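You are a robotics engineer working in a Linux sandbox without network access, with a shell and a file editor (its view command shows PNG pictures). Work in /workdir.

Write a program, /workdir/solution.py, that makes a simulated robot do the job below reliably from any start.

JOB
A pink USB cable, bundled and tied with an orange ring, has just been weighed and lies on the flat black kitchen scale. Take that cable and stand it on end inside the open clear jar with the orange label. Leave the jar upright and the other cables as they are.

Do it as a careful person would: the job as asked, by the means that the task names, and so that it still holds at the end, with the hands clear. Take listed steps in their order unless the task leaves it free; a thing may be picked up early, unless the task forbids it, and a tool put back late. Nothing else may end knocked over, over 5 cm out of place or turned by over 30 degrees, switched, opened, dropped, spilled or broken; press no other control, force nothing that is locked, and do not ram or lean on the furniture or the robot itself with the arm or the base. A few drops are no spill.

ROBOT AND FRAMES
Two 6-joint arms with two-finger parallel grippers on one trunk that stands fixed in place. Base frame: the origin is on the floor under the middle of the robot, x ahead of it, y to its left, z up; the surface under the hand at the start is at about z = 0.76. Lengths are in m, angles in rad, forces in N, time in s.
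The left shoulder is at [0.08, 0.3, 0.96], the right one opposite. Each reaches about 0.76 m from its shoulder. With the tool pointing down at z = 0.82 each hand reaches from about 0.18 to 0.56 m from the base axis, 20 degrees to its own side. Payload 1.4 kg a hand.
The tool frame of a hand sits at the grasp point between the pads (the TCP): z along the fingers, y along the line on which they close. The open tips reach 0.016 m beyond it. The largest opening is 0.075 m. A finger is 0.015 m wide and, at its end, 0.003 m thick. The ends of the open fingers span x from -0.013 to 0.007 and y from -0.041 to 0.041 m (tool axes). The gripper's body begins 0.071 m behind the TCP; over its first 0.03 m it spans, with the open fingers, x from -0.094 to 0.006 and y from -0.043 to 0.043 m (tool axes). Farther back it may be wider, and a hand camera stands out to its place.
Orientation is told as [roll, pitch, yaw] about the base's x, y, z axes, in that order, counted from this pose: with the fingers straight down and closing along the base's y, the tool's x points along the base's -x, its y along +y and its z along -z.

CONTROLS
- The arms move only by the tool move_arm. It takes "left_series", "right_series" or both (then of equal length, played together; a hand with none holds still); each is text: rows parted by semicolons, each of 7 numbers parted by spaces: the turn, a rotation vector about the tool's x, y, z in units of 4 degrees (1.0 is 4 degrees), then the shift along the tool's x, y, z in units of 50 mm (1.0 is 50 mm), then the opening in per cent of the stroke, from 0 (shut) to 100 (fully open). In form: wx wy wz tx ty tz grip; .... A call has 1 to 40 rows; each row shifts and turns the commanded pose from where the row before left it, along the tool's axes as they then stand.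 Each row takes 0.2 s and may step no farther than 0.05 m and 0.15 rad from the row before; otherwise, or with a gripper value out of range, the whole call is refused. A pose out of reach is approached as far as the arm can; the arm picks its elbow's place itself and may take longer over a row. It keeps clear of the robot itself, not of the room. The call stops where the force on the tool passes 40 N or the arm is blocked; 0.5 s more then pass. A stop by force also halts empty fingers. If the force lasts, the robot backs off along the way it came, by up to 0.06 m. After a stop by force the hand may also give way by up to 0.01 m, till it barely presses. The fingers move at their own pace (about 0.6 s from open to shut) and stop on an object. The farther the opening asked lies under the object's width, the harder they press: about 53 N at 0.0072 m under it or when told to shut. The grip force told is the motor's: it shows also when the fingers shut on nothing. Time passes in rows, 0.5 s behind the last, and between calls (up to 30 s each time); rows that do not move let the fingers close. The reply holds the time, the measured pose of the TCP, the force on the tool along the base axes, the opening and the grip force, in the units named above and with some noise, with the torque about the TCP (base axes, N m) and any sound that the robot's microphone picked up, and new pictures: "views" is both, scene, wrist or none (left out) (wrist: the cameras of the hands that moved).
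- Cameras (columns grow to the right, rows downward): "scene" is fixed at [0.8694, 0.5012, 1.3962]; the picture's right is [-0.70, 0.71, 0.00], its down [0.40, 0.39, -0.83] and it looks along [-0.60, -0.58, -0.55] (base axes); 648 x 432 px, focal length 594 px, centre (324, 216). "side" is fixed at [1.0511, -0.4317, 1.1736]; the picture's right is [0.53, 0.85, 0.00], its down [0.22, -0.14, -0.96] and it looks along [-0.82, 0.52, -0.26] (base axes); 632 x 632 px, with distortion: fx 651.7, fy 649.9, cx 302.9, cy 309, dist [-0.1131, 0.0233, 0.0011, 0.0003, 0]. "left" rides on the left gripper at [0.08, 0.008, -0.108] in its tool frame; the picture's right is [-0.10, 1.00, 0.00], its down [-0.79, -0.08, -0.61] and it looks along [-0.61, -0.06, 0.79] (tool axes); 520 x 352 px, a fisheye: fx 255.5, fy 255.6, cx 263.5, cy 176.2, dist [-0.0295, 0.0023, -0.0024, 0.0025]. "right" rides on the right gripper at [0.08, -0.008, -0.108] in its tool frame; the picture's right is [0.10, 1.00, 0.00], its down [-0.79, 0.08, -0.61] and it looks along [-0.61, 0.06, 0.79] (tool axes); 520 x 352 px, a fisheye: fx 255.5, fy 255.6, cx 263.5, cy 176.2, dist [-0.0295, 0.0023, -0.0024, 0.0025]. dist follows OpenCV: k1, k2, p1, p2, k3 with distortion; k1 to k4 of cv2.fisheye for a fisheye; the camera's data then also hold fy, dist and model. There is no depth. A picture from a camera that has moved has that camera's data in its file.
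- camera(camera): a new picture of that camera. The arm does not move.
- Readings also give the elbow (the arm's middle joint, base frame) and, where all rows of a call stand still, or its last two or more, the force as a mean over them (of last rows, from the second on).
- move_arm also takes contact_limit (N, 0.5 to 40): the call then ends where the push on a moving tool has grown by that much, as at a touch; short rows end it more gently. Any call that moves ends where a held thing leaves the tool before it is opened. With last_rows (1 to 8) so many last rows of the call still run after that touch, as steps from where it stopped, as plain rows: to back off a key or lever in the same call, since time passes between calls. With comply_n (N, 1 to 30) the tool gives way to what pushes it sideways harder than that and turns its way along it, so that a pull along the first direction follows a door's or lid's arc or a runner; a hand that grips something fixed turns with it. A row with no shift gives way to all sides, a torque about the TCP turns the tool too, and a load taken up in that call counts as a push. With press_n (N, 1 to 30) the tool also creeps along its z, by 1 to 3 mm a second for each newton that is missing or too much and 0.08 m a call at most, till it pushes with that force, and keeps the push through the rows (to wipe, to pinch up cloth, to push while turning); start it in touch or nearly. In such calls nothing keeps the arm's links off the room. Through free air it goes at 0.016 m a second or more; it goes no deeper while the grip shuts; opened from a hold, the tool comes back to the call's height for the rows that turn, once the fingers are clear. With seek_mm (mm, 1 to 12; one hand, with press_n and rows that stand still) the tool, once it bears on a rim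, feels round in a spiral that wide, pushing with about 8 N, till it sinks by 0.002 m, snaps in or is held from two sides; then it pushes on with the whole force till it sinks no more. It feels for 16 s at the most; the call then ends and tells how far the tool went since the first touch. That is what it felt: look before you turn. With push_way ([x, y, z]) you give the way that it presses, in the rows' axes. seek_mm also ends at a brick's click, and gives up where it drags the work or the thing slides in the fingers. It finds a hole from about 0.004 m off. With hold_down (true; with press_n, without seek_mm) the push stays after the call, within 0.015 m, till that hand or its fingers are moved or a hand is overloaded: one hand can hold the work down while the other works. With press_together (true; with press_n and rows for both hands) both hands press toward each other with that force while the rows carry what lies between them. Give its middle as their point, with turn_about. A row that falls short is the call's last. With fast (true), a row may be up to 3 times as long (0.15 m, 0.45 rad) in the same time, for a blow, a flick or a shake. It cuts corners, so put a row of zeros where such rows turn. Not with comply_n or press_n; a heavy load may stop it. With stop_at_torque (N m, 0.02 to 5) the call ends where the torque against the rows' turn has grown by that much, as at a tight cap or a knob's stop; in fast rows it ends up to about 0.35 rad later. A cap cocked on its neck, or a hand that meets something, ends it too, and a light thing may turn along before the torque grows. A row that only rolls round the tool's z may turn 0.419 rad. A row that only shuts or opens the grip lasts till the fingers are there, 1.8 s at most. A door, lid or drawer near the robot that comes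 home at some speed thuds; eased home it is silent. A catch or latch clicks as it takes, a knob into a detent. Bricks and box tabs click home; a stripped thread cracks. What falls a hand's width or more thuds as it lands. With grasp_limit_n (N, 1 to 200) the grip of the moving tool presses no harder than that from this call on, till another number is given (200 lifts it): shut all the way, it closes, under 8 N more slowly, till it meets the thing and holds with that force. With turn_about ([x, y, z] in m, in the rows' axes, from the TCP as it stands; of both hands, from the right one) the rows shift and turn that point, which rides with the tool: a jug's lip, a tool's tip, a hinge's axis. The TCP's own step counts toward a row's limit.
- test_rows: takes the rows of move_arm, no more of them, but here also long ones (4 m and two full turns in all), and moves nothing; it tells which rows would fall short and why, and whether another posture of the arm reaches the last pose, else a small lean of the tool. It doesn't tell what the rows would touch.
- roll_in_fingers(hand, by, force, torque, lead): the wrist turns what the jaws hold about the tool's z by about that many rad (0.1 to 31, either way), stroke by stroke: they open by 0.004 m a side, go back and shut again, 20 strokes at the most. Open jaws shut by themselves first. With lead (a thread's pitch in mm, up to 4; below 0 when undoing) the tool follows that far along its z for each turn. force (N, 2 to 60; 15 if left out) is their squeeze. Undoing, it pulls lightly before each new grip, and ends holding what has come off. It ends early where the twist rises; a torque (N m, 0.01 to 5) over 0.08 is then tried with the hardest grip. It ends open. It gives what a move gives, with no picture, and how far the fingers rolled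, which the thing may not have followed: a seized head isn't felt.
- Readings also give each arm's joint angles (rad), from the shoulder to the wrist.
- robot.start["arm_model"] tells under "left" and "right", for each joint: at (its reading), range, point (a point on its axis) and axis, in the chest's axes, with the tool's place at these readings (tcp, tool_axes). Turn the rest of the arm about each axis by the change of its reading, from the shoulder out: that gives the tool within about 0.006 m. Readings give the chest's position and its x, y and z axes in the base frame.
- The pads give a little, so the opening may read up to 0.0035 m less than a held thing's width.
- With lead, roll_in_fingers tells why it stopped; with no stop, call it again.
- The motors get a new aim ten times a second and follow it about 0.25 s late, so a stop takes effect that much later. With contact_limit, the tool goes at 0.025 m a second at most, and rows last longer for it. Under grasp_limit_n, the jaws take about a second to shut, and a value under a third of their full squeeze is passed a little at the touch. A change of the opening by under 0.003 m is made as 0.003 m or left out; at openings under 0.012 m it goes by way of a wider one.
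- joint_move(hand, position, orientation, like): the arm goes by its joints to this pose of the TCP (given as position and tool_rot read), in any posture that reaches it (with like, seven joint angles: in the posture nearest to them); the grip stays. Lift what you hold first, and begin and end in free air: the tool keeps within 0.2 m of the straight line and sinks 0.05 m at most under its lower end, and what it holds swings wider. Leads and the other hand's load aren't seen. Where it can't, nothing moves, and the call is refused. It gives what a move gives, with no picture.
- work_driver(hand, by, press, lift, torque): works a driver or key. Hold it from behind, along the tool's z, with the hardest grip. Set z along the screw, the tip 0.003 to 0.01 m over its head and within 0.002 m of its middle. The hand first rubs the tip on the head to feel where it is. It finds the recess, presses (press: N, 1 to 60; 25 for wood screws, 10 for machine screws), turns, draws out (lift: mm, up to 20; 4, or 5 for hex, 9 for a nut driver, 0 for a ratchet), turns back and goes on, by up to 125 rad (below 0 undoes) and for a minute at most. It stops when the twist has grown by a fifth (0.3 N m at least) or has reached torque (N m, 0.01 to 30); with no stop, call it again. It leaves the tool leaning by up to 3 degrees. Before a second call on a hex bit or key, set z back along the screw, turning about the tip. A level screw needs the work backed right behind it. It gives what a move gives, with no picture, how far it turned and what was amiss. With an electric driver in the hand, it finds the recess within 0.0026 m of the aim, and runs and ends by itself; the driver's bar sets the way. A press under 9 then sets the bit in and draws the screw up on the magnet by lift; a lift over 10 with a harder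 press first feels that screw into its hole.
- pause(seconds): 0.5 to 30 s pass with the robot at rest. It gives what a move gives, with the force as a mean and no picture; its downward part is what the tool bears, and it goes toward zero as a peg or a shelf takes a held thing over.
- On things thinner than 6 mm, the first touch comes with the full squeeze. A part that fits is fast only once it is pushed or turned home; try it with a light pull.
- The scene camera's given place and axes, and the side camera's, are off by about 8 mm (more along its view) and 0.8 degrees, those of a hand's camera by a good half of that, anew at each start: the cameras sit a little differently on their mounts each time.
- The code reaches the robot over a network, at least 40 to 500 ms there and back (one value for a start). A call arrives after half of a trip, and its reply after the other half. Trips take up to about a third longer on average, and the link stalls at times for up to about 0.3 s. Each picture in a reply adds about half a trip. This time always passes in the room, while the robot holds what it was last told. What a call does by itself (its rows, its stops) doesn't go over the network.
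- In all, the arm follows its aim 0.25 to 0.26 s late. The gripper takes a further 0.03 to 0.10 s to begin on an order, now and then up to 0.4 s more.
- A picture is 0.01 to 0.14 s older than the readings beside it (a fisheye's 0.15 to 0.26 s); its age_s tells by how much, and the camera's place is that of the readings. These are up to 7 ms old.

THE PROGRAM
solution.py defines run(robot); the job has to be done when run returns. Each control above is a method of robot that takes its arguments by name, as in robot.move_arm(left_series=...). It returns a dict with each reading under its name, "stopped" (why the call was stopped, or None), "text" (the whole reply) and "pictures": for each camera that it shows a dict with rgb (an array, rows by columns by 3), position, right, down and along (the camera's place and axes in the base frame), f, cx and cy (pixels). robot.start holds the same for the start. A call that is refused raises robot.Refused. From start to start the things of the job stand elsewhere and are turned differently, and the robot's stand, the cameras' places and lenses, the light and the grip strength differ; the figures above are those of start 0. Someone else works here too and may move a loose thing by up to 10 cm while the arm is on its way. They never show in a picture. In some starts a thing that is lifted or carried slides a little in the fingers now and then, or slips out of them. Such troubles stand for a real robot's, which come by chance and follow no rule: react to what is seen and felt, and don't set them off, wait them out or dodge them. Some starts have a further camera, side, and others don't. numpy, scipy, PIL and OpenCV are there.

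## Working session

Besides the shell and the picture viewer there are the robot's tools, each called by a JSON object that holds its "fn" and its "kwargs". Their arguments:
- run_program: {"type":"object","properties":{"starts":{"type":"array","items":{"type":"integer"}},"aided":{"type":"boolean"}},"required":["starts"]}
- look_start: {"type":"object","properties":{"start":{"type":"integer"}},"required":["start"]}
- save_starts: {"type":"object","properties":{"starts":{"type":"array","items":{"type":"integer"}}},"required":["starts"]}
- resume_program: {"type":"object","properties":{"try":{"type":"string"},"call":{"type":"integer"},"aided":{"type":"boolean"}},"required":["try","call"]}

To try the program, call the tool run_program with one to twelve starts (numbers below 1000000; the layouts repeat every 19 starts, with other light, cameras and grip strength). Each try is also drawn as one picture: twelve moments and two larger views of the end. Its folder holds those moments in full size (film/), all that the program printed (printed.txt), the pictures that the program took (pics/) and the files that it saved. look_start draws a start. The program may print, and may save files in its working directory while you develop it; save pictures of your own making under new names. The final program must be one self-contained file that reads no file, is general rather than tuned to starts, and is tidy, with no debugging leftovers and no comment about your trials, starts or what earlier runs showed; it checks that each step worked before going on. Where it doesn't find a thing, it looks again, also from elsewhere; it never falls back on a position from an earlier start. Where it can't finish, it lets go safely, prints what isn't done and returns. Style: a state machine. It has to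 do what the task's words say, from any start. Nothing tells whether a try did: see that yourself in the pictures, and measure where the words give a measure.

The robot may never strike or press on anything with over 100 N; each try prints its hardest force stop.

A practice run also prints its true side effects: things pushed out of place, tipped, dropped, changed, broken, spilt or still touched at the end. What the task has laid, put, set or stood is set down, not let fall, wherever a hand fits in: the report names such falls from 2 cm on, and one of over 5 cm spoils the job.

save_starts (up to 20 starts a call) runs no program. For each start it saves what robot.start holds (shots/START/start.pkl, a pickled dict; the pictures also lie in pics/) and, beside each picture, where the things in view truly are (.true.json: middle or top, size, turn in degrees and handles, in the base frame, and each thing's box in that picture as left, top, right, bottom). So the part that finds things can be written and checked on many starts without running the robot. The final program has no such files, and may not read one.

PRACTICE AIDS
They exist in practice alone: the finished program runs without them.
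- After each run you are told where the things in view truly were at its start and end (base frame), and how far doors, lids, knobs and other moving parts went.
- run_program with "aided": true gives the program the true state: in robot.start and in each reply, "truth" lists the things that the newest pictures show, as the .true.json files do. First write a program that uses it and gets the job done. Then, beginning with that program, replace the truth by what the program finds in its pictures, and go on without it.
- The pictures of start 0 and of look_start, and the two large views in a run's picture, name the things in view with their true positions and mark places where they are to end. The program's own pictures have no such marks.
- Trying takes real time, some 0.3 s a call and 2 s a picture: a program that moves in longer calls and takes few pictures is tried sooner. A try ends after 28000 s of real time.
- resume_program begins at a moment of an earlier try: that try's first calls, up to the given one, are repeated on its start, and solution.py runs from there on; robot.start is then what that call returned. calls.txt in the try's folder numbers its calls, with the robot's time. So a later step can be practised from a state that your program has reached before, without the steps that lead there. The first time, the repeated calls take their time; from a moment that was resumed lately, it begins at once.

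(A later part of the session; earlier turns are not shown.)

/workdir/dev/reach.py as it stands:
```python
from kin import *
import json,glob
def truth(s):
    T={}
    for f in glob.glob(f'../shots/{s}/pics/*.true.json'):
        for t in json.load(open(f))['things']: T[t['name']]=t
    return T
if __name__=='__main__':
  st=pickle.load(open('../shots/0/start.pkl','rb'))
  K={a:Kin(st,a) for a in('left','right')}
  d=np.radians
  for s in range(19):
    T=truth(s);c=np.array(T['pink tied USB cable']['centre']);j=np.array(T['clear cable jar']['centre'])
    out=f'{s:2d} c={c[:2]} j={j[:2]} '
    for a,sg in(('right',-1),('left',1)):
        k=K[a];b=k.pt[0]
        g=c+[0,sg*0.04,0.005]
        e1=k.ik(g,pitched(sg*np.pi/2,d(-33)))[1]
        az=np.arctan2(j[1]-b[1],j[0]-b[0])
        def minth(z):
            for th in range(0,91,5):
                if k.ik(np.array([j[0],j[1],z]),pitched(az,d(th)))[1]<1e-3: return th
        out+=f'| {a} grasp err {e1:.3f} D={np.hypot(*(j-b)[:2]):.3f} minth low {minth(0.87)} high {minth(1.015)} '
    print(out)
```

```bash
cd /workdir/dev; cat > p0_head.py <<'EOF'
"""Stand the tied pink USB cable on end inside the clear jar.

The jar is deeper than the cable is long, so the cable has to hang from the
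finger tips.  One hand lifts it by its tied waist, the other takes it over by
one end, and lowers it to the jar's floor, guided by its own camera.

Poses are 4 x 4 matrices in the base frame; lengths are in m, angles in rad.
A cable's pose has its origin in the ring, x along the bundle and z across its
flat faces.  A jar's pose has its origin in the middle of the mouth, z upward.
"""
from collections import namedtuple
from functools import cached_property

import cv2
import numpy as np
from scipy.spatial.transform import Rotation

DEG = np.pi / 180
UP = np.array([0.0, 0.0, 1.0])

TABLE_Z = 0.76
SCALE_HEIGHT = 0.018
WORK_AREA = np.array([[0.28, -0.46], [0.72, 0.46]])     # corners of what the hands can reach

CABLE_LENGTH = 0.117
CABLE_THICKNESS = 0.013
LOOP_RADIUS = 0.013                                     # of the bundle's rounded ends

JAR_RADIUS = 0.052
JAR_HEIGHT = 0.136
JAR_DEPTH = 0.132
JAR_NECK = ((0.049, 0.0), (0.051, -0.019))              # bright circles: radius, height
JAR_FLOOR = ((0.027, -0.132), (0.042, -0.132))
JAR_LABEL = (-0.065, -0.100)                            # heights within the label


# ---------------------------------------------------------------- geometry

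def unit(v):
    return v / np.linalg.norm(v, axis=-1, keepdims=True)


def ramp(x, low, high):
    return np.clip((x - low) / (high - low), 0.0, 1.0)


def pose_of(position=(0, 0, 0), axes=None):
    pose = np.eye(4)
    pose[:3, 3] = position
    if axes is not None:
        pose[:3, :3] = axes
    return pose


def shift(x=0.0, y=0.0, z=0.0):
    return pose_of((x, y, z))


def turn(x=0.0, y=0.0, z=0.0):
    """The pure rotation with this rotation vector."""
    return pose_of(axes=Rotation.from_rotvec([x, y, z]).as_matrix())


def frame(origin, x, z):
    """The pose with this x axis and a z axis as near to the given one as may be."""
    x = unit(np.asarray(x, float))
    y = unit(np.cross(z, x))
    return pose_of(origin, np.column_stack([x, y, np.cross(x, y)]))


def carry(pose, points):
    """Points given in a pose's axes (or in each of several poses'), in the base frame."""
    return np.asarray(points) @ np.swapaxes(pose[..., :3, :3], -1, -2) + pose[..., None, :3, 3]


def rotation_between(start, end):
    return Rotation.from_matrix(end[..., :3, :3] @ np.swapaxes(start[..., :3, :3], -1, -2)).as_rotvec()


def nudged(pose, offset, rotation=(0, 0, 0)):
    """The pose shifted along, and turned about, the base's axes."""
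    return pose_of(pose[:3, 3] + offset, Rotation.from_rotvec(rotation).as_matrix() @ pose[:3, :3])


def circle(radius, height, count):
    angle = np.linspace(0, 2 * np.pi, count, endpoint=False)
    return np.column_stack([radius * np.cos(angle), radius * np.sin(angle), np.full(count, height)])


def grid(*ranges):
    return np.stack(np.meshgrid(*ranges, indexing="ij"), -1).reshape(-1, len(ranges))

EOF
cat > p1_see.py <<'EOF'

# ---------------------------------------------------------------- pictures

class View:
    """One picture, with its camera's model and its colour maps."""

    def __init__(self, picture):
        self.rgb = np.asarray(picture["rgb"], np.float32)
        self.position = np.array(picture["position"], float)
        axes = np.column_stack([picture["right"], picture["down"], picture["along"]])
        self.axes = Rotation.from_matrix(axes).as_matrix()
        self.focal = np.array([picture["f"], picture.get("fy", picture["f"])])
        self.centre = np.array([picture["cx"], picture["cy"]])
        self.fisheye = picture.get("model") == "fisheye"
        self.dist = np.zeros(5)
        for index, value in enumerate(picture.get("dist", ())):
            self.dist[index] = value

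    def project(self, points):
        x, y, z = np.moveaxis((points - self.position) @ self.axes, -1, 0)
        if self.fisheye:
            radius = np.hypot(x, y) + 1e-12
            angle = np.minimum(np.arctan2(radius, z), 1.4)
            gain = angle * np.polyval([*self.dist[3::-1], 1], angle ** 2) / radius
            x, y = x * gain, y * gain
        else:
            k1, k2, p1, p2, k3 = self.dist
            x, y = x / np.maximum(z, 1e-3), y / np.maximum(z, 1e-3)
            r2 = np.minimum(x * x + y * y, 1.0)
            gain = np.polyval([k3, k2, k1, 1], r2)
            x, y = x * gain + 2 * p1 * x * y + p2 * (r2 + 2 * x * x), y * gain + 2 * p2 * x * y + p1 * (r2 + 2 * y * y)
        return (np.stack([x, y], -1) * self.focal + self.centre).astype(np.float32)

    @staticmethod
    def sample(layer, pixels):
        """A map's values at these pixels; zero outside the picture."""
        flat = pixels.reshape(-1, 2).astype(np.float32)
        padded = np.vstack([flat, np.zeros((-len(flat) % 512, 2), np.float32)]).reshape(-1, 512, 2)
        return cv2.remap(layer, padded, None, cv2.INTER_LINEAR).ravel()[:len(flat)].reshape(pixels.shape[:-1])

    def at(self, layer, points):
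        return self.sample(layer, self.project(points))

    def shows(self, points):
        return self.at(np.ones(self.rgb.shape[:2], np.float32), points) > 0.99

    @cached_property
    def tints(self):
        """Brightness, and red and blue against green with the picture's cast taken out."""
        smooth = cv2.GaussianBlur(self.rgb, (0, 0), 0.7)
        log = np.log(smooth + 12)
        red, blue = log[..., 0] - log[..., 1], log[..., 2] - log[..., 1]
        plain = (smooth.min(2) > 25) & (smooth.max(2) < 245)
        if plain.any():
            red, blue = red - np.median(red[plain]), blue - np.median(blue[plain])
        return smooth[..., 0], red, blue

    @cached_property
    def pink(self):
        light, red, blue = self.tints
        return (ramp(light, 65, 105) * ramp(red, 0.02, 0.09) * ramp(red + blue, 0.05, 0.14)
                * ramp(red - blue, -0.06, 0.0) * ramp(red - blue, 0.5, 0.3))

    @cached_property
    def orange(self):
        light, red, blue = self.tints
        return ramp(light, 55, 90) * ramp(red, 0.2, 0.35) * ramp(red - blue, 0.28, 0.55)

    @cached_property
    def shine(self):
        """Whiteness, evened out so that a bright line stands out alike on any ground."""
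        return cv2.GaussianBlur(np.log(self.rgb.min(2) + 25), (0, 0), 0.7)


# ---------------------------------------------------------------- finding the cable

Bundle = namedtuple("Bundle", "score ring ends")


def match_bundle(view, plane, span, angles, breadth, cell=0.0015):
    """Bundles seen on a plane, best first: pink, of the cable's length, with an orange ring.

    The ring is sought within span (along x and y) of the plane's origin, and
    the bundle at these angles to its x.  Ring and ends are points of the plane.
    """
    border = int(0.085 / cell)
    xs, ys = (np.arange(-int(s / cell) - border, int(s / cell) + border + 1) * cell for s in span)
    cells = np.stack(np.meshgrid(xs, ys), -1)
    pixels = view.project(carry(plane, np.dstack([cells, np.zeros(cells.shape[:2])])))
    orange = view.sample(view.orange, pixels)
    disc = cv2.getStructuringElement(cv2.MORPH_ELLIPSE, (int(0.004 / cell) * 2 + 1,) * 2)
    body = cv2.morphologyEx(view.sample(view.pink, pixels), cv2.MORPH_CLOSE, disc)

    def along_across(offsets, angle):
        return offsets @ [np.cos(angle), np.sin(angle)], offsets @ [-np.sin(angle), np.cos(angle)]

    window = np.stack(np.meshgrid(*[np.arange(-border, border + 1) * cell] * 2), -1)
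    shapes = []
    for angle in angles:
        along, across = np.abs(along_across(window, angle))
        half = np.interp(along, [0.008, 0.035], [0.007, breadth / 2])
        lobes = (along > 0.005) & (along < 0.05) & (across < 0.7 * half)
        around = (along < 0.08) & (across < half + 0.016) & ((across > half + 0.006) | (along > 0.068))
        shapes.append(cv2.filter2D(body, -1, (lobes / lobes.sum() - around / around.sum()).astype(np.float32)))
    shape = np.max(shapes, 0)
    spot = cv2.GaussianBlur(orange, (0, 0), 0.002 / cell) - 0.7 * cv2.GaussianBlur(orange, (0, 0), 0.008 / cell)
    score = shape * (0.55 + 0.45 * ramp(spot, 0.02, 0.35)) + 0.1 * spot * (shape > 0.2)
    score[(np.abs(cells) > span).any(-1)] = 0

    found = []
    while score.max() > 0.3 and len(found) < 4:
        peak = np.unravel_index(score.argmax(), score.shape)
        ring, angle = cells[peak], angles[np.argmax([s[peak] for s in shapes])]
        for _ in range(3):
            along, across = along_across(cells - ring, angle)
            inside = (np.abs(along) < 0.055) & (np.abs(across) < breadth / 2 + 0.006)
            weights = body[inside] + 1e-6
            middle = np.average(cells[inside], 0, weights)
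            spread = np.cov(cells[inside].T, aweights=weights)
            angle += (np.arctan2(2 * spread[0, 1], spread[0, 0] - spread[1, 1]) / 2 - angle + np.pi / 2) % np.pi - np.pi / 2
            axis = np.array([np.cos(angle), np.sin(angle)])
            ring = middle + axis * ((ring - middle) @ axis)
        along, across = along_across(cells - ring, angle)
        strip = (np.abs(across) < breadth / 2) & (np.maximum(body, orange * (np.abs(along) < 0.01)) > 0.4)
        ends = []
        for way in (-1, 1):
            reached = np.sort(np.r_[0.012, (way * along[strip & (way * along > 0.012)]), 1.0])
            ends.append(ring + way * axis * (reached[np.argmax(np.diff(reached) > 0.006)] + cell / 2))
        points = carry(plane, np.column_stack([[ring, *ends], np.zeros(3)]))
        found.append(Bundle(float(score[peak]), points[0], points[1:]))
        score[np.linalg.norm(cells - cells[peak], axis=-1) < 0.06] = 0
    return found


def lying_cables(view, middle, span, cell):
    """Bundles that lie flat within span of a point, at its height."""
    return match_bundle(view, pose_of(middle), span, np.arange(0, 180, 10) * DEG, 0.034, cell)


def lying_cable_pose(view, bundle):
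    """The pose of a lying bundle, its distance judged by its length."""
    length = np.linalg.norm(bundle.ends[1] - bundle.ends[0])
    scale = CABLE_LENGTH / length if abs(length / CABLE_LENGTH - 1) < 0.15 else 1.0
    ring = view.position + (bundle.ring - view.position) * scale
    return frame(ring, bundle.ends[1] - bundle.ends[0], UP)


# ---------------------------------------------------------------- finding the jar

def jar_poses(parameters):
    """Poses from rows of: the middle of the mouth, and the lean about x and y."""
    poses = np.tile(np.eye(4), (len(parameters), 1, 1))
    poses[:, :3, 3] = parameters[:, :3]
    poses[:, :3, :3] = Rotation.from_rotvec(np.column_stack([parameters[:, 3:], np.zeros(len(parameters))])).as_matrix()
    return poses


def line_strength(view, poses, circles, width):
    """How well these circles of the jar fall on bright lines, for each pose: up to 1."""
    pixels = view.project(carry(poses[:, None], np.array([circle(*c, 48) for c in circles])))
    tangent = np.roll(pixels, 1, -2) - np.roll(pixels, -1, -2)
    normal = width * unit(tangent[..., ::-1] * [1, -1] + 1e-6)
    on, inner, outer = (view.sample(view.shine, pixels + k * normal) for k in (0, -1, 1))
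    ridge = on - 0.5 * np.maximum(inner, outer) - 0.25 * (inner + outer)
    seen = np.minimum(inner, outer) > 3.0
    return (np.tanh(np.maximum(ridge, -0.05) / 0.15) * seen).mean((1, 2))


def label_share(view, poses):
    """The share of orange where the label would show, for each pose."""
    band = np.vstack([circle(JAR_RADIUS * 0.95, height, 16) for height in JAR_LABEL])
    return view.at(view.orange, carry(poses, band)).mean(-1)


def fit_jar(view, start, spread, lean):
    """The pose near start (five parameters) that fits the picture best, and its score."""
    random = np.random.default_rng(0)
    ray = unit(start[:3] - view.position)
    distance = np.linalg.norm(start[:3] - view.position)
    width = np.clip(0.0025 * view.focal[0] / distance, 1.7, 4.0)
    covariance = np.diag([spread ** 2] * 3 + [lean ** 2] * 2)
    covariance[:3, :3] += np.outer(ray, ray) * (2 * spread) ** 2
    mean, best, best_score = start, start, -1.0
    for count in (700, 400, 300, 200, 150, 150, 100, 100):
        trials = np.vstack([best, random.multivariate_normal(mean, covariance, count)])
        poses = jar_poses(trials)
        scores = (line_strength(view, poses, JAR_NECK, width) + 0.2 * line_strength(view, poses, JAR_FLOOR, width)
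                  - 0.01 * (trials[:, 3:] ** 2).sum(1) / (4 * DEG) ** 2)
        elite = trials[np.argsort(-scores)[:16]]
        best, best_score = elite[0], scores.max()
        mean = elite[:8].mean(0)
        covariance = 0.15 * covariance + (elite - mean).T @ (elite - mean) / len(elite)
    return jar_poses(best[None])[0], float(best_score)


def find_jar(view, middle, span):
    """The jar's pose within span of a point, as this camera sees it, or None."""
    step = 0.005
    heights = np.arange(-0.024, 0.025, 0.008) if view.fisheye else np.zeros(1)
    places = middle + grid(*(np.arange(-s, s + step, step) for s in span), [0.0])
    ridges = cv2.dilate(ramp(view.shine - cv2.GaussianBlur(view.shine, (0, 0), 2.5), 0.0, 0.15), np.ones((2, 2)))
    ridges = cv2.GaussianBlur(ridges, (0, 0), 1.0)
    neck = np.vstack([circle(0.05, height, 24) for height in (0.0, -0.009, -0.019)])
    beside = np.vstack([circle(0.032, -0.009, 12), circle(0.068, -0.009, 12)])
    if max(span) > 0.1:
        places = places[label_share(view, jar_poses(np.pad(places, ((0, 0), (0, 2))))) > 0.02]
    if not len(places):
        return None
    places = (places[:, None] + heights[:, None] * UP).reshape(-1, 3)
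    rough = np.concatenate([view.at(ridges, part[:, None] + neck).mean(1) - view.at(ridges, part[:, None] + beside).mean(1)
                            for part in np.array_split(places, len(places) // 4000 + 1)])
    fits = []
    for _ in range(3):
        place = places[rough.argmax()]
        fits.append(fit_jar(view, np.r_[place, 0, 0], 0.005, (2.5 if view.fisheye else 0.5) * DEG))
        rough[np.linalg.norm(places - place, axis=1) < 0.015] = -1
    return max(fits, key=lambda fit: fit[1])

EOF
cat > t1.py <<'EOF'
import pickle,time,sys
exec(open('p0_head.py').read()+open('p1_see.py').read())
from reach import truth
np.set_printoptions(precision=3,suppress=True,linewidth=170)
mid=WORK_AREA.mean(0);span=(WORK_AREA[1]-WORK_AREA[0])/2
rows=[];t0=time.time()
for s in range(59):
    st=pickle.load(open(f'../shots/{s}/start.pkl','rb'));T=truth(s);c=np.array(T['pink tied USB cable']['centre']);j=np.array(T['clear cable jar']['centre'])
    for k in ('scene','side'):
        V=View(st['pictures'][k]);B=lying_cables(V,np.r_[mid,0.787],span,0.003)
        ce=np.linalg.norm(B[0].ring[:2]-c[:2]) if B else 9;cs=B[0].score if B else 0;c2=B[1].score if len(B)>1 else 0
        f=find_jar(V,np.r_[mid,0.896],span)
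        if f:
            P,js=f;p=V.position+(P[:3,3]-V.position)*(0.896-V.position[2])/(P[2,3]-V.position[2]);je=np.linalg.norm(p[:2]-j[:2]);ls=label_share(V,P[None])[0]
        else: js,je,ls=0,9,0
        rows.append([s,k=='side',cs,ce,c2,js,je,ls])
R=np.array(rows);print((time.time()-t0)/len(R))
print('cable ok',np.percentile(R[R[:,3]<0.04][:,2:5],[0,5,50,95,100],axis=0));print('cable bad',R[R[:,3]>=0.04][:,:5])
print('jar ok',np.percentile(R[R[:,6]<0.04][:,5:],[0,5,50,95,100],axis=0));print('jar bad',R[R[:,6]>=0.04][:,[0,1,5,6,7]])
EOF
python3 t1.py
```

```text
0.32728515237064687
cable ok [[0.626 0.002 0.   ]
 [0.78  0.004 0.   ]
 [1.032 0.011 0.34 ]
 [1.06  0.024 0.542]
 [1.067 0.03  0.635]]
cable bad [[15.     1.     0.918  0.045  0.303]
 [44.     0.     0.966  0.043  0.321]]
jar ok [[0.122 0.001 0.016]
 [0.222 0.004 0.076]
 [0.52  0.012 0.231]
 [0.793 0.028 0.379]
 [0.882 0.035 0.477]]
jar bad [[ 8.     1.     0.069  0.114  0.03 ]
 [10.     1.     0.153  0.081  0.027]
 [16.     1.     0.196  0.069  0.418]
 [18.     1.     0.042  0.11   0.115]
 [20.     1.     0.105  0.106  0.055]
 [23.     1.     0.103  0.064  0.216]
 [24.     1.     0.106  0.117  0.17 ]
 [25.     1.     0.043  0.109  0.081]
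 [26.     1.     0.378  0.061  0.521]
 [33.     1.     0.043  0.133  0.125]
 [37.     1.     0.103  0.109  0.062]
 [39.     1.     0.088  0.217  0.017]
 [43.     1.     0.118  0.146  0.   ]
 [45.     1.     0.094  0.314  0.   ]
 [51.     1.     0.132  0.111  0.265]
 [52.     1.     0.119  0.44   0.031]]
```

```bash
cd /workdir/dev && ls -la && cat p0_head.py p1_see.py
```

```text
total 96
drwxr-xr-x 2 agent agent  4096 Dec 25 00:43 .
drwxr-xr-x 8 agent agent  4096 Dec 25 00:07 ..
-rw-r--r-- 1 agent agent  2788 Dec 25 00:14 base.py
-rw-r--r-- 1 agent agent  1783 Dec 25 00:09 cam.py
-rw-r--r-- 1 agent agent   951 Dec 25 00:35 col.py
-rw-r--r-- 1 agent agent  1276 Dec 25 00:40 col2.py
-rw-r--r-- 1 agent agent  1198 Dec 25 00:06 e1.py
-rw-r--r-- 1 agent agent  1721 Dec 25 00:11 e2.py
-rw-r--r-- 1 agent agent   956 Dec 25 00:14 e3.py
-rw-r--r-- 1 agent agent  2078 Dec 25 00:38 fitjar.py
-rw-r--r-- 1 agent agent  2583 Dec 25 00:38 fitjar2.py
-rw-r--r-- 1 agent agent  1184 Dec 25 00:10 hand.py
-rw-r--r-- 1 agent agent  1876 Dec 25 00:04 kin.py
-rwxr-xr-x 1 agent agent    75 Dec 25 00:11 mk.sh
-rw-r--r-- 1 agent agent   764 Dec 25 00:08 mont.py
-rw-r--r-- 1 agent agent   940 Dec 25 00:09 o1.py
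-rw-r--r-- 1 agent agent   690 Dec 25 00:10 o2.py
-rw-r--r-- 1 agent agent  3001 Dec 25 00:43 p0_head.py
-rw-r--r-- 1 agent agent 11071 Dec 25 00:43 p1_see.py
-rw-r--r-- 1 agent agent   956 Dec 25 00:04 reach.py
-rw-r--r-- 1 agent agent   444 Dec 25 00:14 show.py
-rw-r--r-- 1 agent agent  1240 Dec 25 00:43 t1.py
"""Stand the tied pink USB cable on end inside the clear jar.

The jar is deeper than the cable is long, so the cable has to hang from the
finger tips.  One hand lifts it by its tied waist, the other takes it over by
one end, and lowers it to the jar's floor, guided by its own camera.

Poses are 4 x 4 matrices in the base frame; lengths are in m, angles in rad.
A cable's pose has its origin in the ring, x along the bundle and z across its
flat faces.  A jar's pose has its origin in the middle of the mouth, z upward.
"""
from collections import namedtuple
from functools import cached_property

import cv2
import numpy as np
from scipy.spatial.transform import Rotation

DEG = np.pi / 180
UP = np.array([0.0, 0.0, 1.0])

TABLE_Z = 0.76
SCALE_HEIGHT = 0.018
WORK_AREA = np.array([[0.28, -0.46], [0.72, 0.46]])     # corners of what the hands can reach

CABLE_LENGTH = 0.117
CABLE_THICKNESS = 0.013
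LOOP_RADIUS = 0.013                                     # of the bundle's rounded ends

JAR_RADIUS = 0.052
JAR_HEIGHT = 0.136
JAR_DEPTH = 0.132
JAR_NECK = ((0.049, 0.0), (0.051, -0.019))              # bright circles: radius, height
JAR_FLOOR = ((0.027, -0.132), (0.042, -0.132))
JAR_LABEL = (-0.065, -0.100)                            # heights within the label


# ---------------------------------------------------------------- geometry

def unit(v):
    return v / np.linalg.norm(v, axis=-1, keepdims=True)


def ramp(x, low, high):
    return np.clip((x - low) / (high - low), 0.0, 1.0)


def pose_of(position=(0, 0, 0), axes=None):
    pose = np.eye(4)
    pose[:3, 3] = position
    if axes is not None:
        pose[:3, :3] = axes
    return pose


def shift(x=0.0, y=0.0, z=0.0):
    return pose_of((x, y, z))


def turn(x=0.0, y=0.0, z=0.0):
    """The pure rotation with this rotation vector."""
    return pose_of(axes=Rotation.from_rotvec([x, y, z]).as_matrix())


def frame(origin, x, z):
    """The pose with this x axis and a z axis as near to the given one as may be."""
    x = unit(np.asarray(x, float))
    y = unit(np.cross(z, x))
    return pose_of(origin, np.column_stack([x, y, np.cross(x, y)]))


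def carry(pose, points):
    """Points given in a pose's axes (or in each of several poses'), in the base frame."""
    return np.asarray(points) @ np.swapaxes(pose[..., :3, :3], -1, -2) + pose[..., None, :3, 3]


def rotation_between(start, end):
    return Rotation.from_matrix(end[..., :3, :3] @ np.swapaxes(start[..., :3, :3], -1, -2)).as_rotvec()


def nudged(pose, offset, rotation=(0, 0, 0)):
    """The pose shifted along, and turned about, the base's axes."""
    return pose_of(pose[:3, 3] + offset, Rotation.from_rotvec(rotation).as_matrix() @ pose[:3, :3])


def circle(radius, height, count):
    angle = np.linspace(0, 2 * np.pi, count, endpoint=False)
    return np.column_stack([radius * np.cos(angle), radius * np.sin(angle), np.full(count, height)])


def grid(*ranges):
    return np.stack(np.meshgrid(*ranges, indexing="ij"), -1).reshape(-1, len(ranges))


# ---------------------------------------------------------------- pictures

class View:
    """One picture, with its camera's model and its colour maps."""

    def __init__(self, picture):
        self.rgb = np.asarray(picture["rgb"], np.float32)
        self.position = np.array(picture["position"], float)
        axes = np.column_stack([picture["right"], picture["down"], picture["along"]])
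        self.axes = Rotation.from_matrix(axes).as_matrix()
        self.focal = np.array([picture["f"], picture.get("fy", picture["f"])])
        self.centre = np.array([picture["cx"], picture["cy"]])
        self.fisheye = picture.get("model") == "fisheye"
        self.dist = np.zeros(5)
        for index, value in enumerate(picture.get("dist", ())):
            self.dist[index] = value

    def project(self, points):
        x, y, z = np.moveaxis((points - self.position) @ self.axes, -1, 0)
        if self.fisheye:
            radius = np.hypot(x, y) + 1e-12
            angle = np.minimum(np.arctan2(radius, z), 1.4)
            gain = angle * np.polyval([*self.dist[3::-1], 1], angle ** 2) / radius
            x, y = x * gain, y * gain
        else:
            k1, k2, p1, p2, k3 = self.dist
            x, y = x / np.maximum(z, 1e-3), y / np.maximum(z, 1e-3)
            r2 = np.minimum(x * x + y * y, 1.0)
            gain = np.polyval([k3, k2, k1, 1], r2)
            x, y = x * gain + 2 * p1 * x * y + p2 * (r2 + 2 * x * x), y * gain + 2 * p2 * x * y + p1 * (r2 + 2 * y * y)
        return (np.stack([x, y], -1) * self.focal + self.centre).astype(np.float32)

    @staticmethod
    def sample(layer, pixels):
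        """A map's values at these pixels; zero outside the picture."""
        flat = pixels.reshape(-1, 2).astype(np.float32)
        padded = np.vstack([flat, np.zeros((-len(flat) % 512, 2), np.float32)]).reshape(-1, 512, 2)
        return cv2.remap(layer, padded, None, cv2.INTER_LINEAR).ravel()[:len(flat)].reshape(pixels.shape[:-1])

    def at(self, layer, points):
        return self.sample(layer, self.project(points))

    def shows(self, points):
        return self.at(np.ones(self.rgb.shape[:2], np.float32), points) > 0.99

    @cached_property
    def tints(self):
        """Brightness, and red and blue against green with the picture's cast taken out."""
        smooth = cv2.GaussianBlur(self.rgb, (0, 0), 0.7)
        log = np.log(smooth + 12)
        red, blue = log[..., 0] - log[..., 1], log[..., 2] - log[..., 1]
        plain = (smooth.min(2) > 25) & (smooth.max(2) < 245)
        if plain.any():
            red, blue = red - np.median(red[plain]), blue - np.median(blue[plain])
        return smooth[..., 0], red, blue

    @cached_property
    def pink(self):
        light, red, blue = self.tints
        return (ramp(light, 65, 105) * ramp(red, 0.02, 0.09) * ramp(red + blue, 0.05, 0.14)
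                * ramp(red - blue, -0.06, 0.0) * ramp(red - blue, 0.5, 0.3))

    @cached_property
    def orange(self):
        light, red, blue = self.tints
        return ramp(light, 55, 90) * ramp(red, 0.2, 0.35) * ramp(red - blue, 0.28, 0.55)

    @cached_property
    def shine(self):
        """Whiteness, evened out so that a bright line stands out alike on any ground."""
        return cv2.GaussianBlur(np.log(self.rgb.min(2) + 25), (0, 0), 0.7)


# ---------------------------------------------------------------- finding the cable

Bundle = namedtuple("Bundle", "score ring ends")


def match_bundle(view, plane, span, angles, breadth, cell=0.0015):
    """Bundles seen on a plane, best first: pink, of the cable's length, with an orange ring.

    The ring is sought within span (along x and y) of the plane's origin, and
    the bundle at these angles to its x.  Ring and ends are points of the plane.
    """
    border = int(0.085 / cell)
    xs, ys = (np.arange(-int(s / cell) - border, int(s / cell) + border + 1) * cell for s in span)
    cells = np.stack(np.meshgrid(xs, ys), -1)
    pixels = view.project(carry(plane, np.dstack([cells, np.zeros(cells.shape[:2])])))
    orange = view.sample(view.orange, pixels)
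    disc = cv2.getStructuringElement(cv2.MORPH_ELLIPSE, (int(0.004 / cell) * 2 + 1,) * 2)
    body = cv2.morphologyEx(view.sample(view.pink, pixels), cv2.MORPH_CLOSE, disc)

    def along_across(offsets, angle):
        return offsets @ [np.cos(angle), np.sin(angle)], offsets @ [-np.sin(angle), np.cos(angle)]

    window = np.stack(np.meshgrid(*[np.arange(-border, border + 1) * cell] * 2), -1)
    shapes = []
    for angle in angles:
        along, across = np.abs(along_across(window, angle))
        half = np.interp(along, [0.008, 0.035], [0.007, breadth / 2])
        lobes = (along > 0.005) & (along < 0.05) & (across < 0.7 * half)
        around = (along < 0.08) & (across < half + 0.016) & ((across > half + 0.006) | (along > 0.068))
        shapes.append(cv2.filter2D(body, -1, (lobes / lobes.sum() - around / around.sum()).astype(np.float32)))
    shape = np.max(shapes, 0)
    spot = cv2.GaussianBlur(orange, (0, 0), 0.002 / cell) - 0.7 * cv2.GaussianBlur(orange, (0, 0), 0.008 / cell)
    score = shape * (0.55 + 0.45 * ramp(spot, 0.02, 0.35)) + 0.1 * spot * (shape > 0.2)
    score[(np.abs(cells) > span).any(-1)] = 0

    found = []
    while score.max() > 0.3 and len(found) < 4:
        peak = np.unravel_index(score.argmax(), score.shape)
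        ring, angle = cells[peak], angles[np.argmax([s[peak] for s in shapes])]
        for _ in range(3):
            along, across = along_across(cells - ring, angle)
            inside = (np.abs(along) < 0.055) & (np.abs(across) < breadth / 2 + 0.006)
            weights = body[inside] + 1e-6
            middle = np.average(cells[inside], 0, weights)
            spread = np.cov(cells[inside].T, aweights=weights)
            angle += (np.arctan2(2 * spread[0, 1], spread[0, 0] - spread[1, 1]) / 2 - angle + np.pi / 2) % np.pi - np.pi / 2
            axis = np.array([np.cos(angle), np.sin(angle)])
            ring = middle + axis * ((ring - middle) @ axis)
        along, across = along_across(cells - ring, angle)
        strip = (np.abs(across) < breadth / 2) & (np.maximum(body, orange * (np.abs(along) < 0.01)) > 0.4)
        ends = []
        for way in (-1, 1):
            reached = np.sort(np.r_[0.012, (way * along[strip & (way * along > 0.012)]), 1.0])
            ends.append(ring + way * axis * (reached[np.argmax(np.diff(reached) > 0.006)] + cell / 2))
        points = carry(plane, np.column_stack([[ring, *ends], np.zeros(3)]))
        found.append(Bundle(float(score[peak]), points[0], points[1:]))
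        score[np.linalg.norm(cells - cells[peak], axis=-1) < 0.06] = 0
    return found


def lying_cables(view, middle, span, cell):
    """Bundles that lie flat within span of a point, at its height."""
    return match_bundle(view, pose_of(middle), span, np.arange(0, 180, 10) * DEG, 0.034, cell)


def lying_cable_pose(view, bundle):
    """The pose of a lying bundle, its distance judged by its length."""
    length = np.linalg.norm(bundle.ends[1] - bundle.ends[0])
    scale = CABLE_LENGTH / length if abs(length / CABLE_LENGTH - 1) < 0.15 else 1.0
    ring = view.position + (bundle.ring - view.position) * scale
    return frame(ring, bundle.ends[1] - bundle.ends[0], UP)


# ---------------------------------------------------------------- finding the jar

def jar_poses(parameters):
    """Poses from rows of: the middle of the mouth, and the lean about x and y."""
    poses = np.tile(np.eye(4), (len(parameters), 1, 1))
    poses[:, :3, 3] = parameters[:, :3]
    poses[:, :3, :3] = Rotation.from_rotvec(np.column_stack([parameters[:, 3:], np.zeros(len(parameters))])).as_matrix()
    return poses


def line_strength(view, poses, circles, width):
    """How well these circles of the jar fall on bright lines, for each pose: up to 1."""
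    pixels = view.project(carry(poses[:, None], np.array([circle(*c, 48) for c in circles])))
    tangent = np.roll(pixels, 1, -2) - np.roll(pixels, -1, -2)
    normal = width * unit(tangent[..., ::-1] * [1, -1] + 1e-6)
    on, inner, outer = (view.sample(view.shine, pixels + k * normal) for k in (0, -1, 1))
    ridge = on - 0.5 * np.maximum(inner, outer) - 0.25 * (inner + outer)
    seen = np.minimum(inner, outer) > 3.0
    return (np.tanh(np.maximum(ridge, -0.05) / 0.15) * seen).mean((1, 2))


def label_share(view, poses):
    """The share of orange where the label would show, for each pose."""
    band = np.vstack([circle(JAR_RADIUS * 0.95, height, 16) for height in JAR_LABEL])
    return view.at(view.orange, carry(poses, band)).mean(-1)


def fit_jar(view, start, spread, lean):
    """The pose near start (five parameters) that fits the picture best, and its score."""
    random = np.random.default_rng(0)
    ray = unit(start[:3] - view.position)
    distance = np.linalg.norm(start[:3] - view.position)
    width = np.clip(0.0025 * view.focal[0] / distance, 1.7, 4.0)
    covariance = np.diag([spread ** 2] * 3 + [lean ** 2] * 2)
    covariance[:3, :3] += np.outer(ray, ray) * (2 * spread) ** 2
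    mean, best, best_score = start, start, -1.0
    for count in (700, 400, 300, 200, 150, 150, 100, 100):
        trials = np.vstack([best, random.multivariate_normal(mean, covariance, count)])
        poses = jar_poses(trials)
        scores = (line_strength(view, poses, JAR_NECK, width) + 0.2 * line_strength(view, poses, JAR_FLOOR, width)
                  - 0.01 * (trials[:, 3:] ** 2).sum(1) / (4 * DEG) ** 2)
        elite = trials[np.argsort(-scores)[:16]]
        best, best_score = elite[0], scores.max()
        mean = elite[:8].mean(0)
        covariance = 0.15 * covariance + (elite - mean).T @ (elite - mean) / len(elite)
    return jar_poses(best[None])[0], float(best_score)


def find_jar(view, middle, span):
    """The jar's pose within span of a point, as this camera sees it, or None."""
    step = 0.005
    heights = np.arange(-0.024, 0.025, 0.008) if view.fisheye else np.zeros(1)
    places = middle + grid(*(np.arange(-s, s + step, step) for s in span), [0.0])
    ridges = cv2.dilate(ramp(view.shine - cv2.GaussianBlur(view.shine, (0, 0), 2.5), 0.0, 0.15), np.ones((2, 2)))
    ridges = cv2.GaussianBlur(ridges, (0, 0), 1.0)
    neck = np.vstack([circle(0.05, height, 24) for height in (0.0, -0.009, -0.019)])
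    beside = np.vstack([circle(0.032, -0.009, 12), circle(0.068, -0.009, 12)])
    if max(span) > 0.1:
        places = places[label_share(view, jar_poses(np.pad(places, ((0, 0), (0, 2))))) > 0.02]
    if not len(places):
        return None
    places = (places[:, None] + heights[:, None] * UP).reshape(-1, 3)
    rough = np.concatenate([view.at(ridges, part[:, None] + neck).mean(1) - view.at(ridges, part[:, None] + beside).mean(1)
                            for part in np.array_split(places, len(places) // 4000 + 1)])
    fits = []
    for _ in range(3):
        place = places[rough.argmax()]
        fits.append(fit_jar(view, np.r_[place, 0, 0], 0.005, (2.5 if view.fisheye else 0.5) * DEG))
        rough[np.linalg.norm(places - place, axis=1) < 0.015] = -1
    return max(fits, key=lambda fit: fit[1])
```

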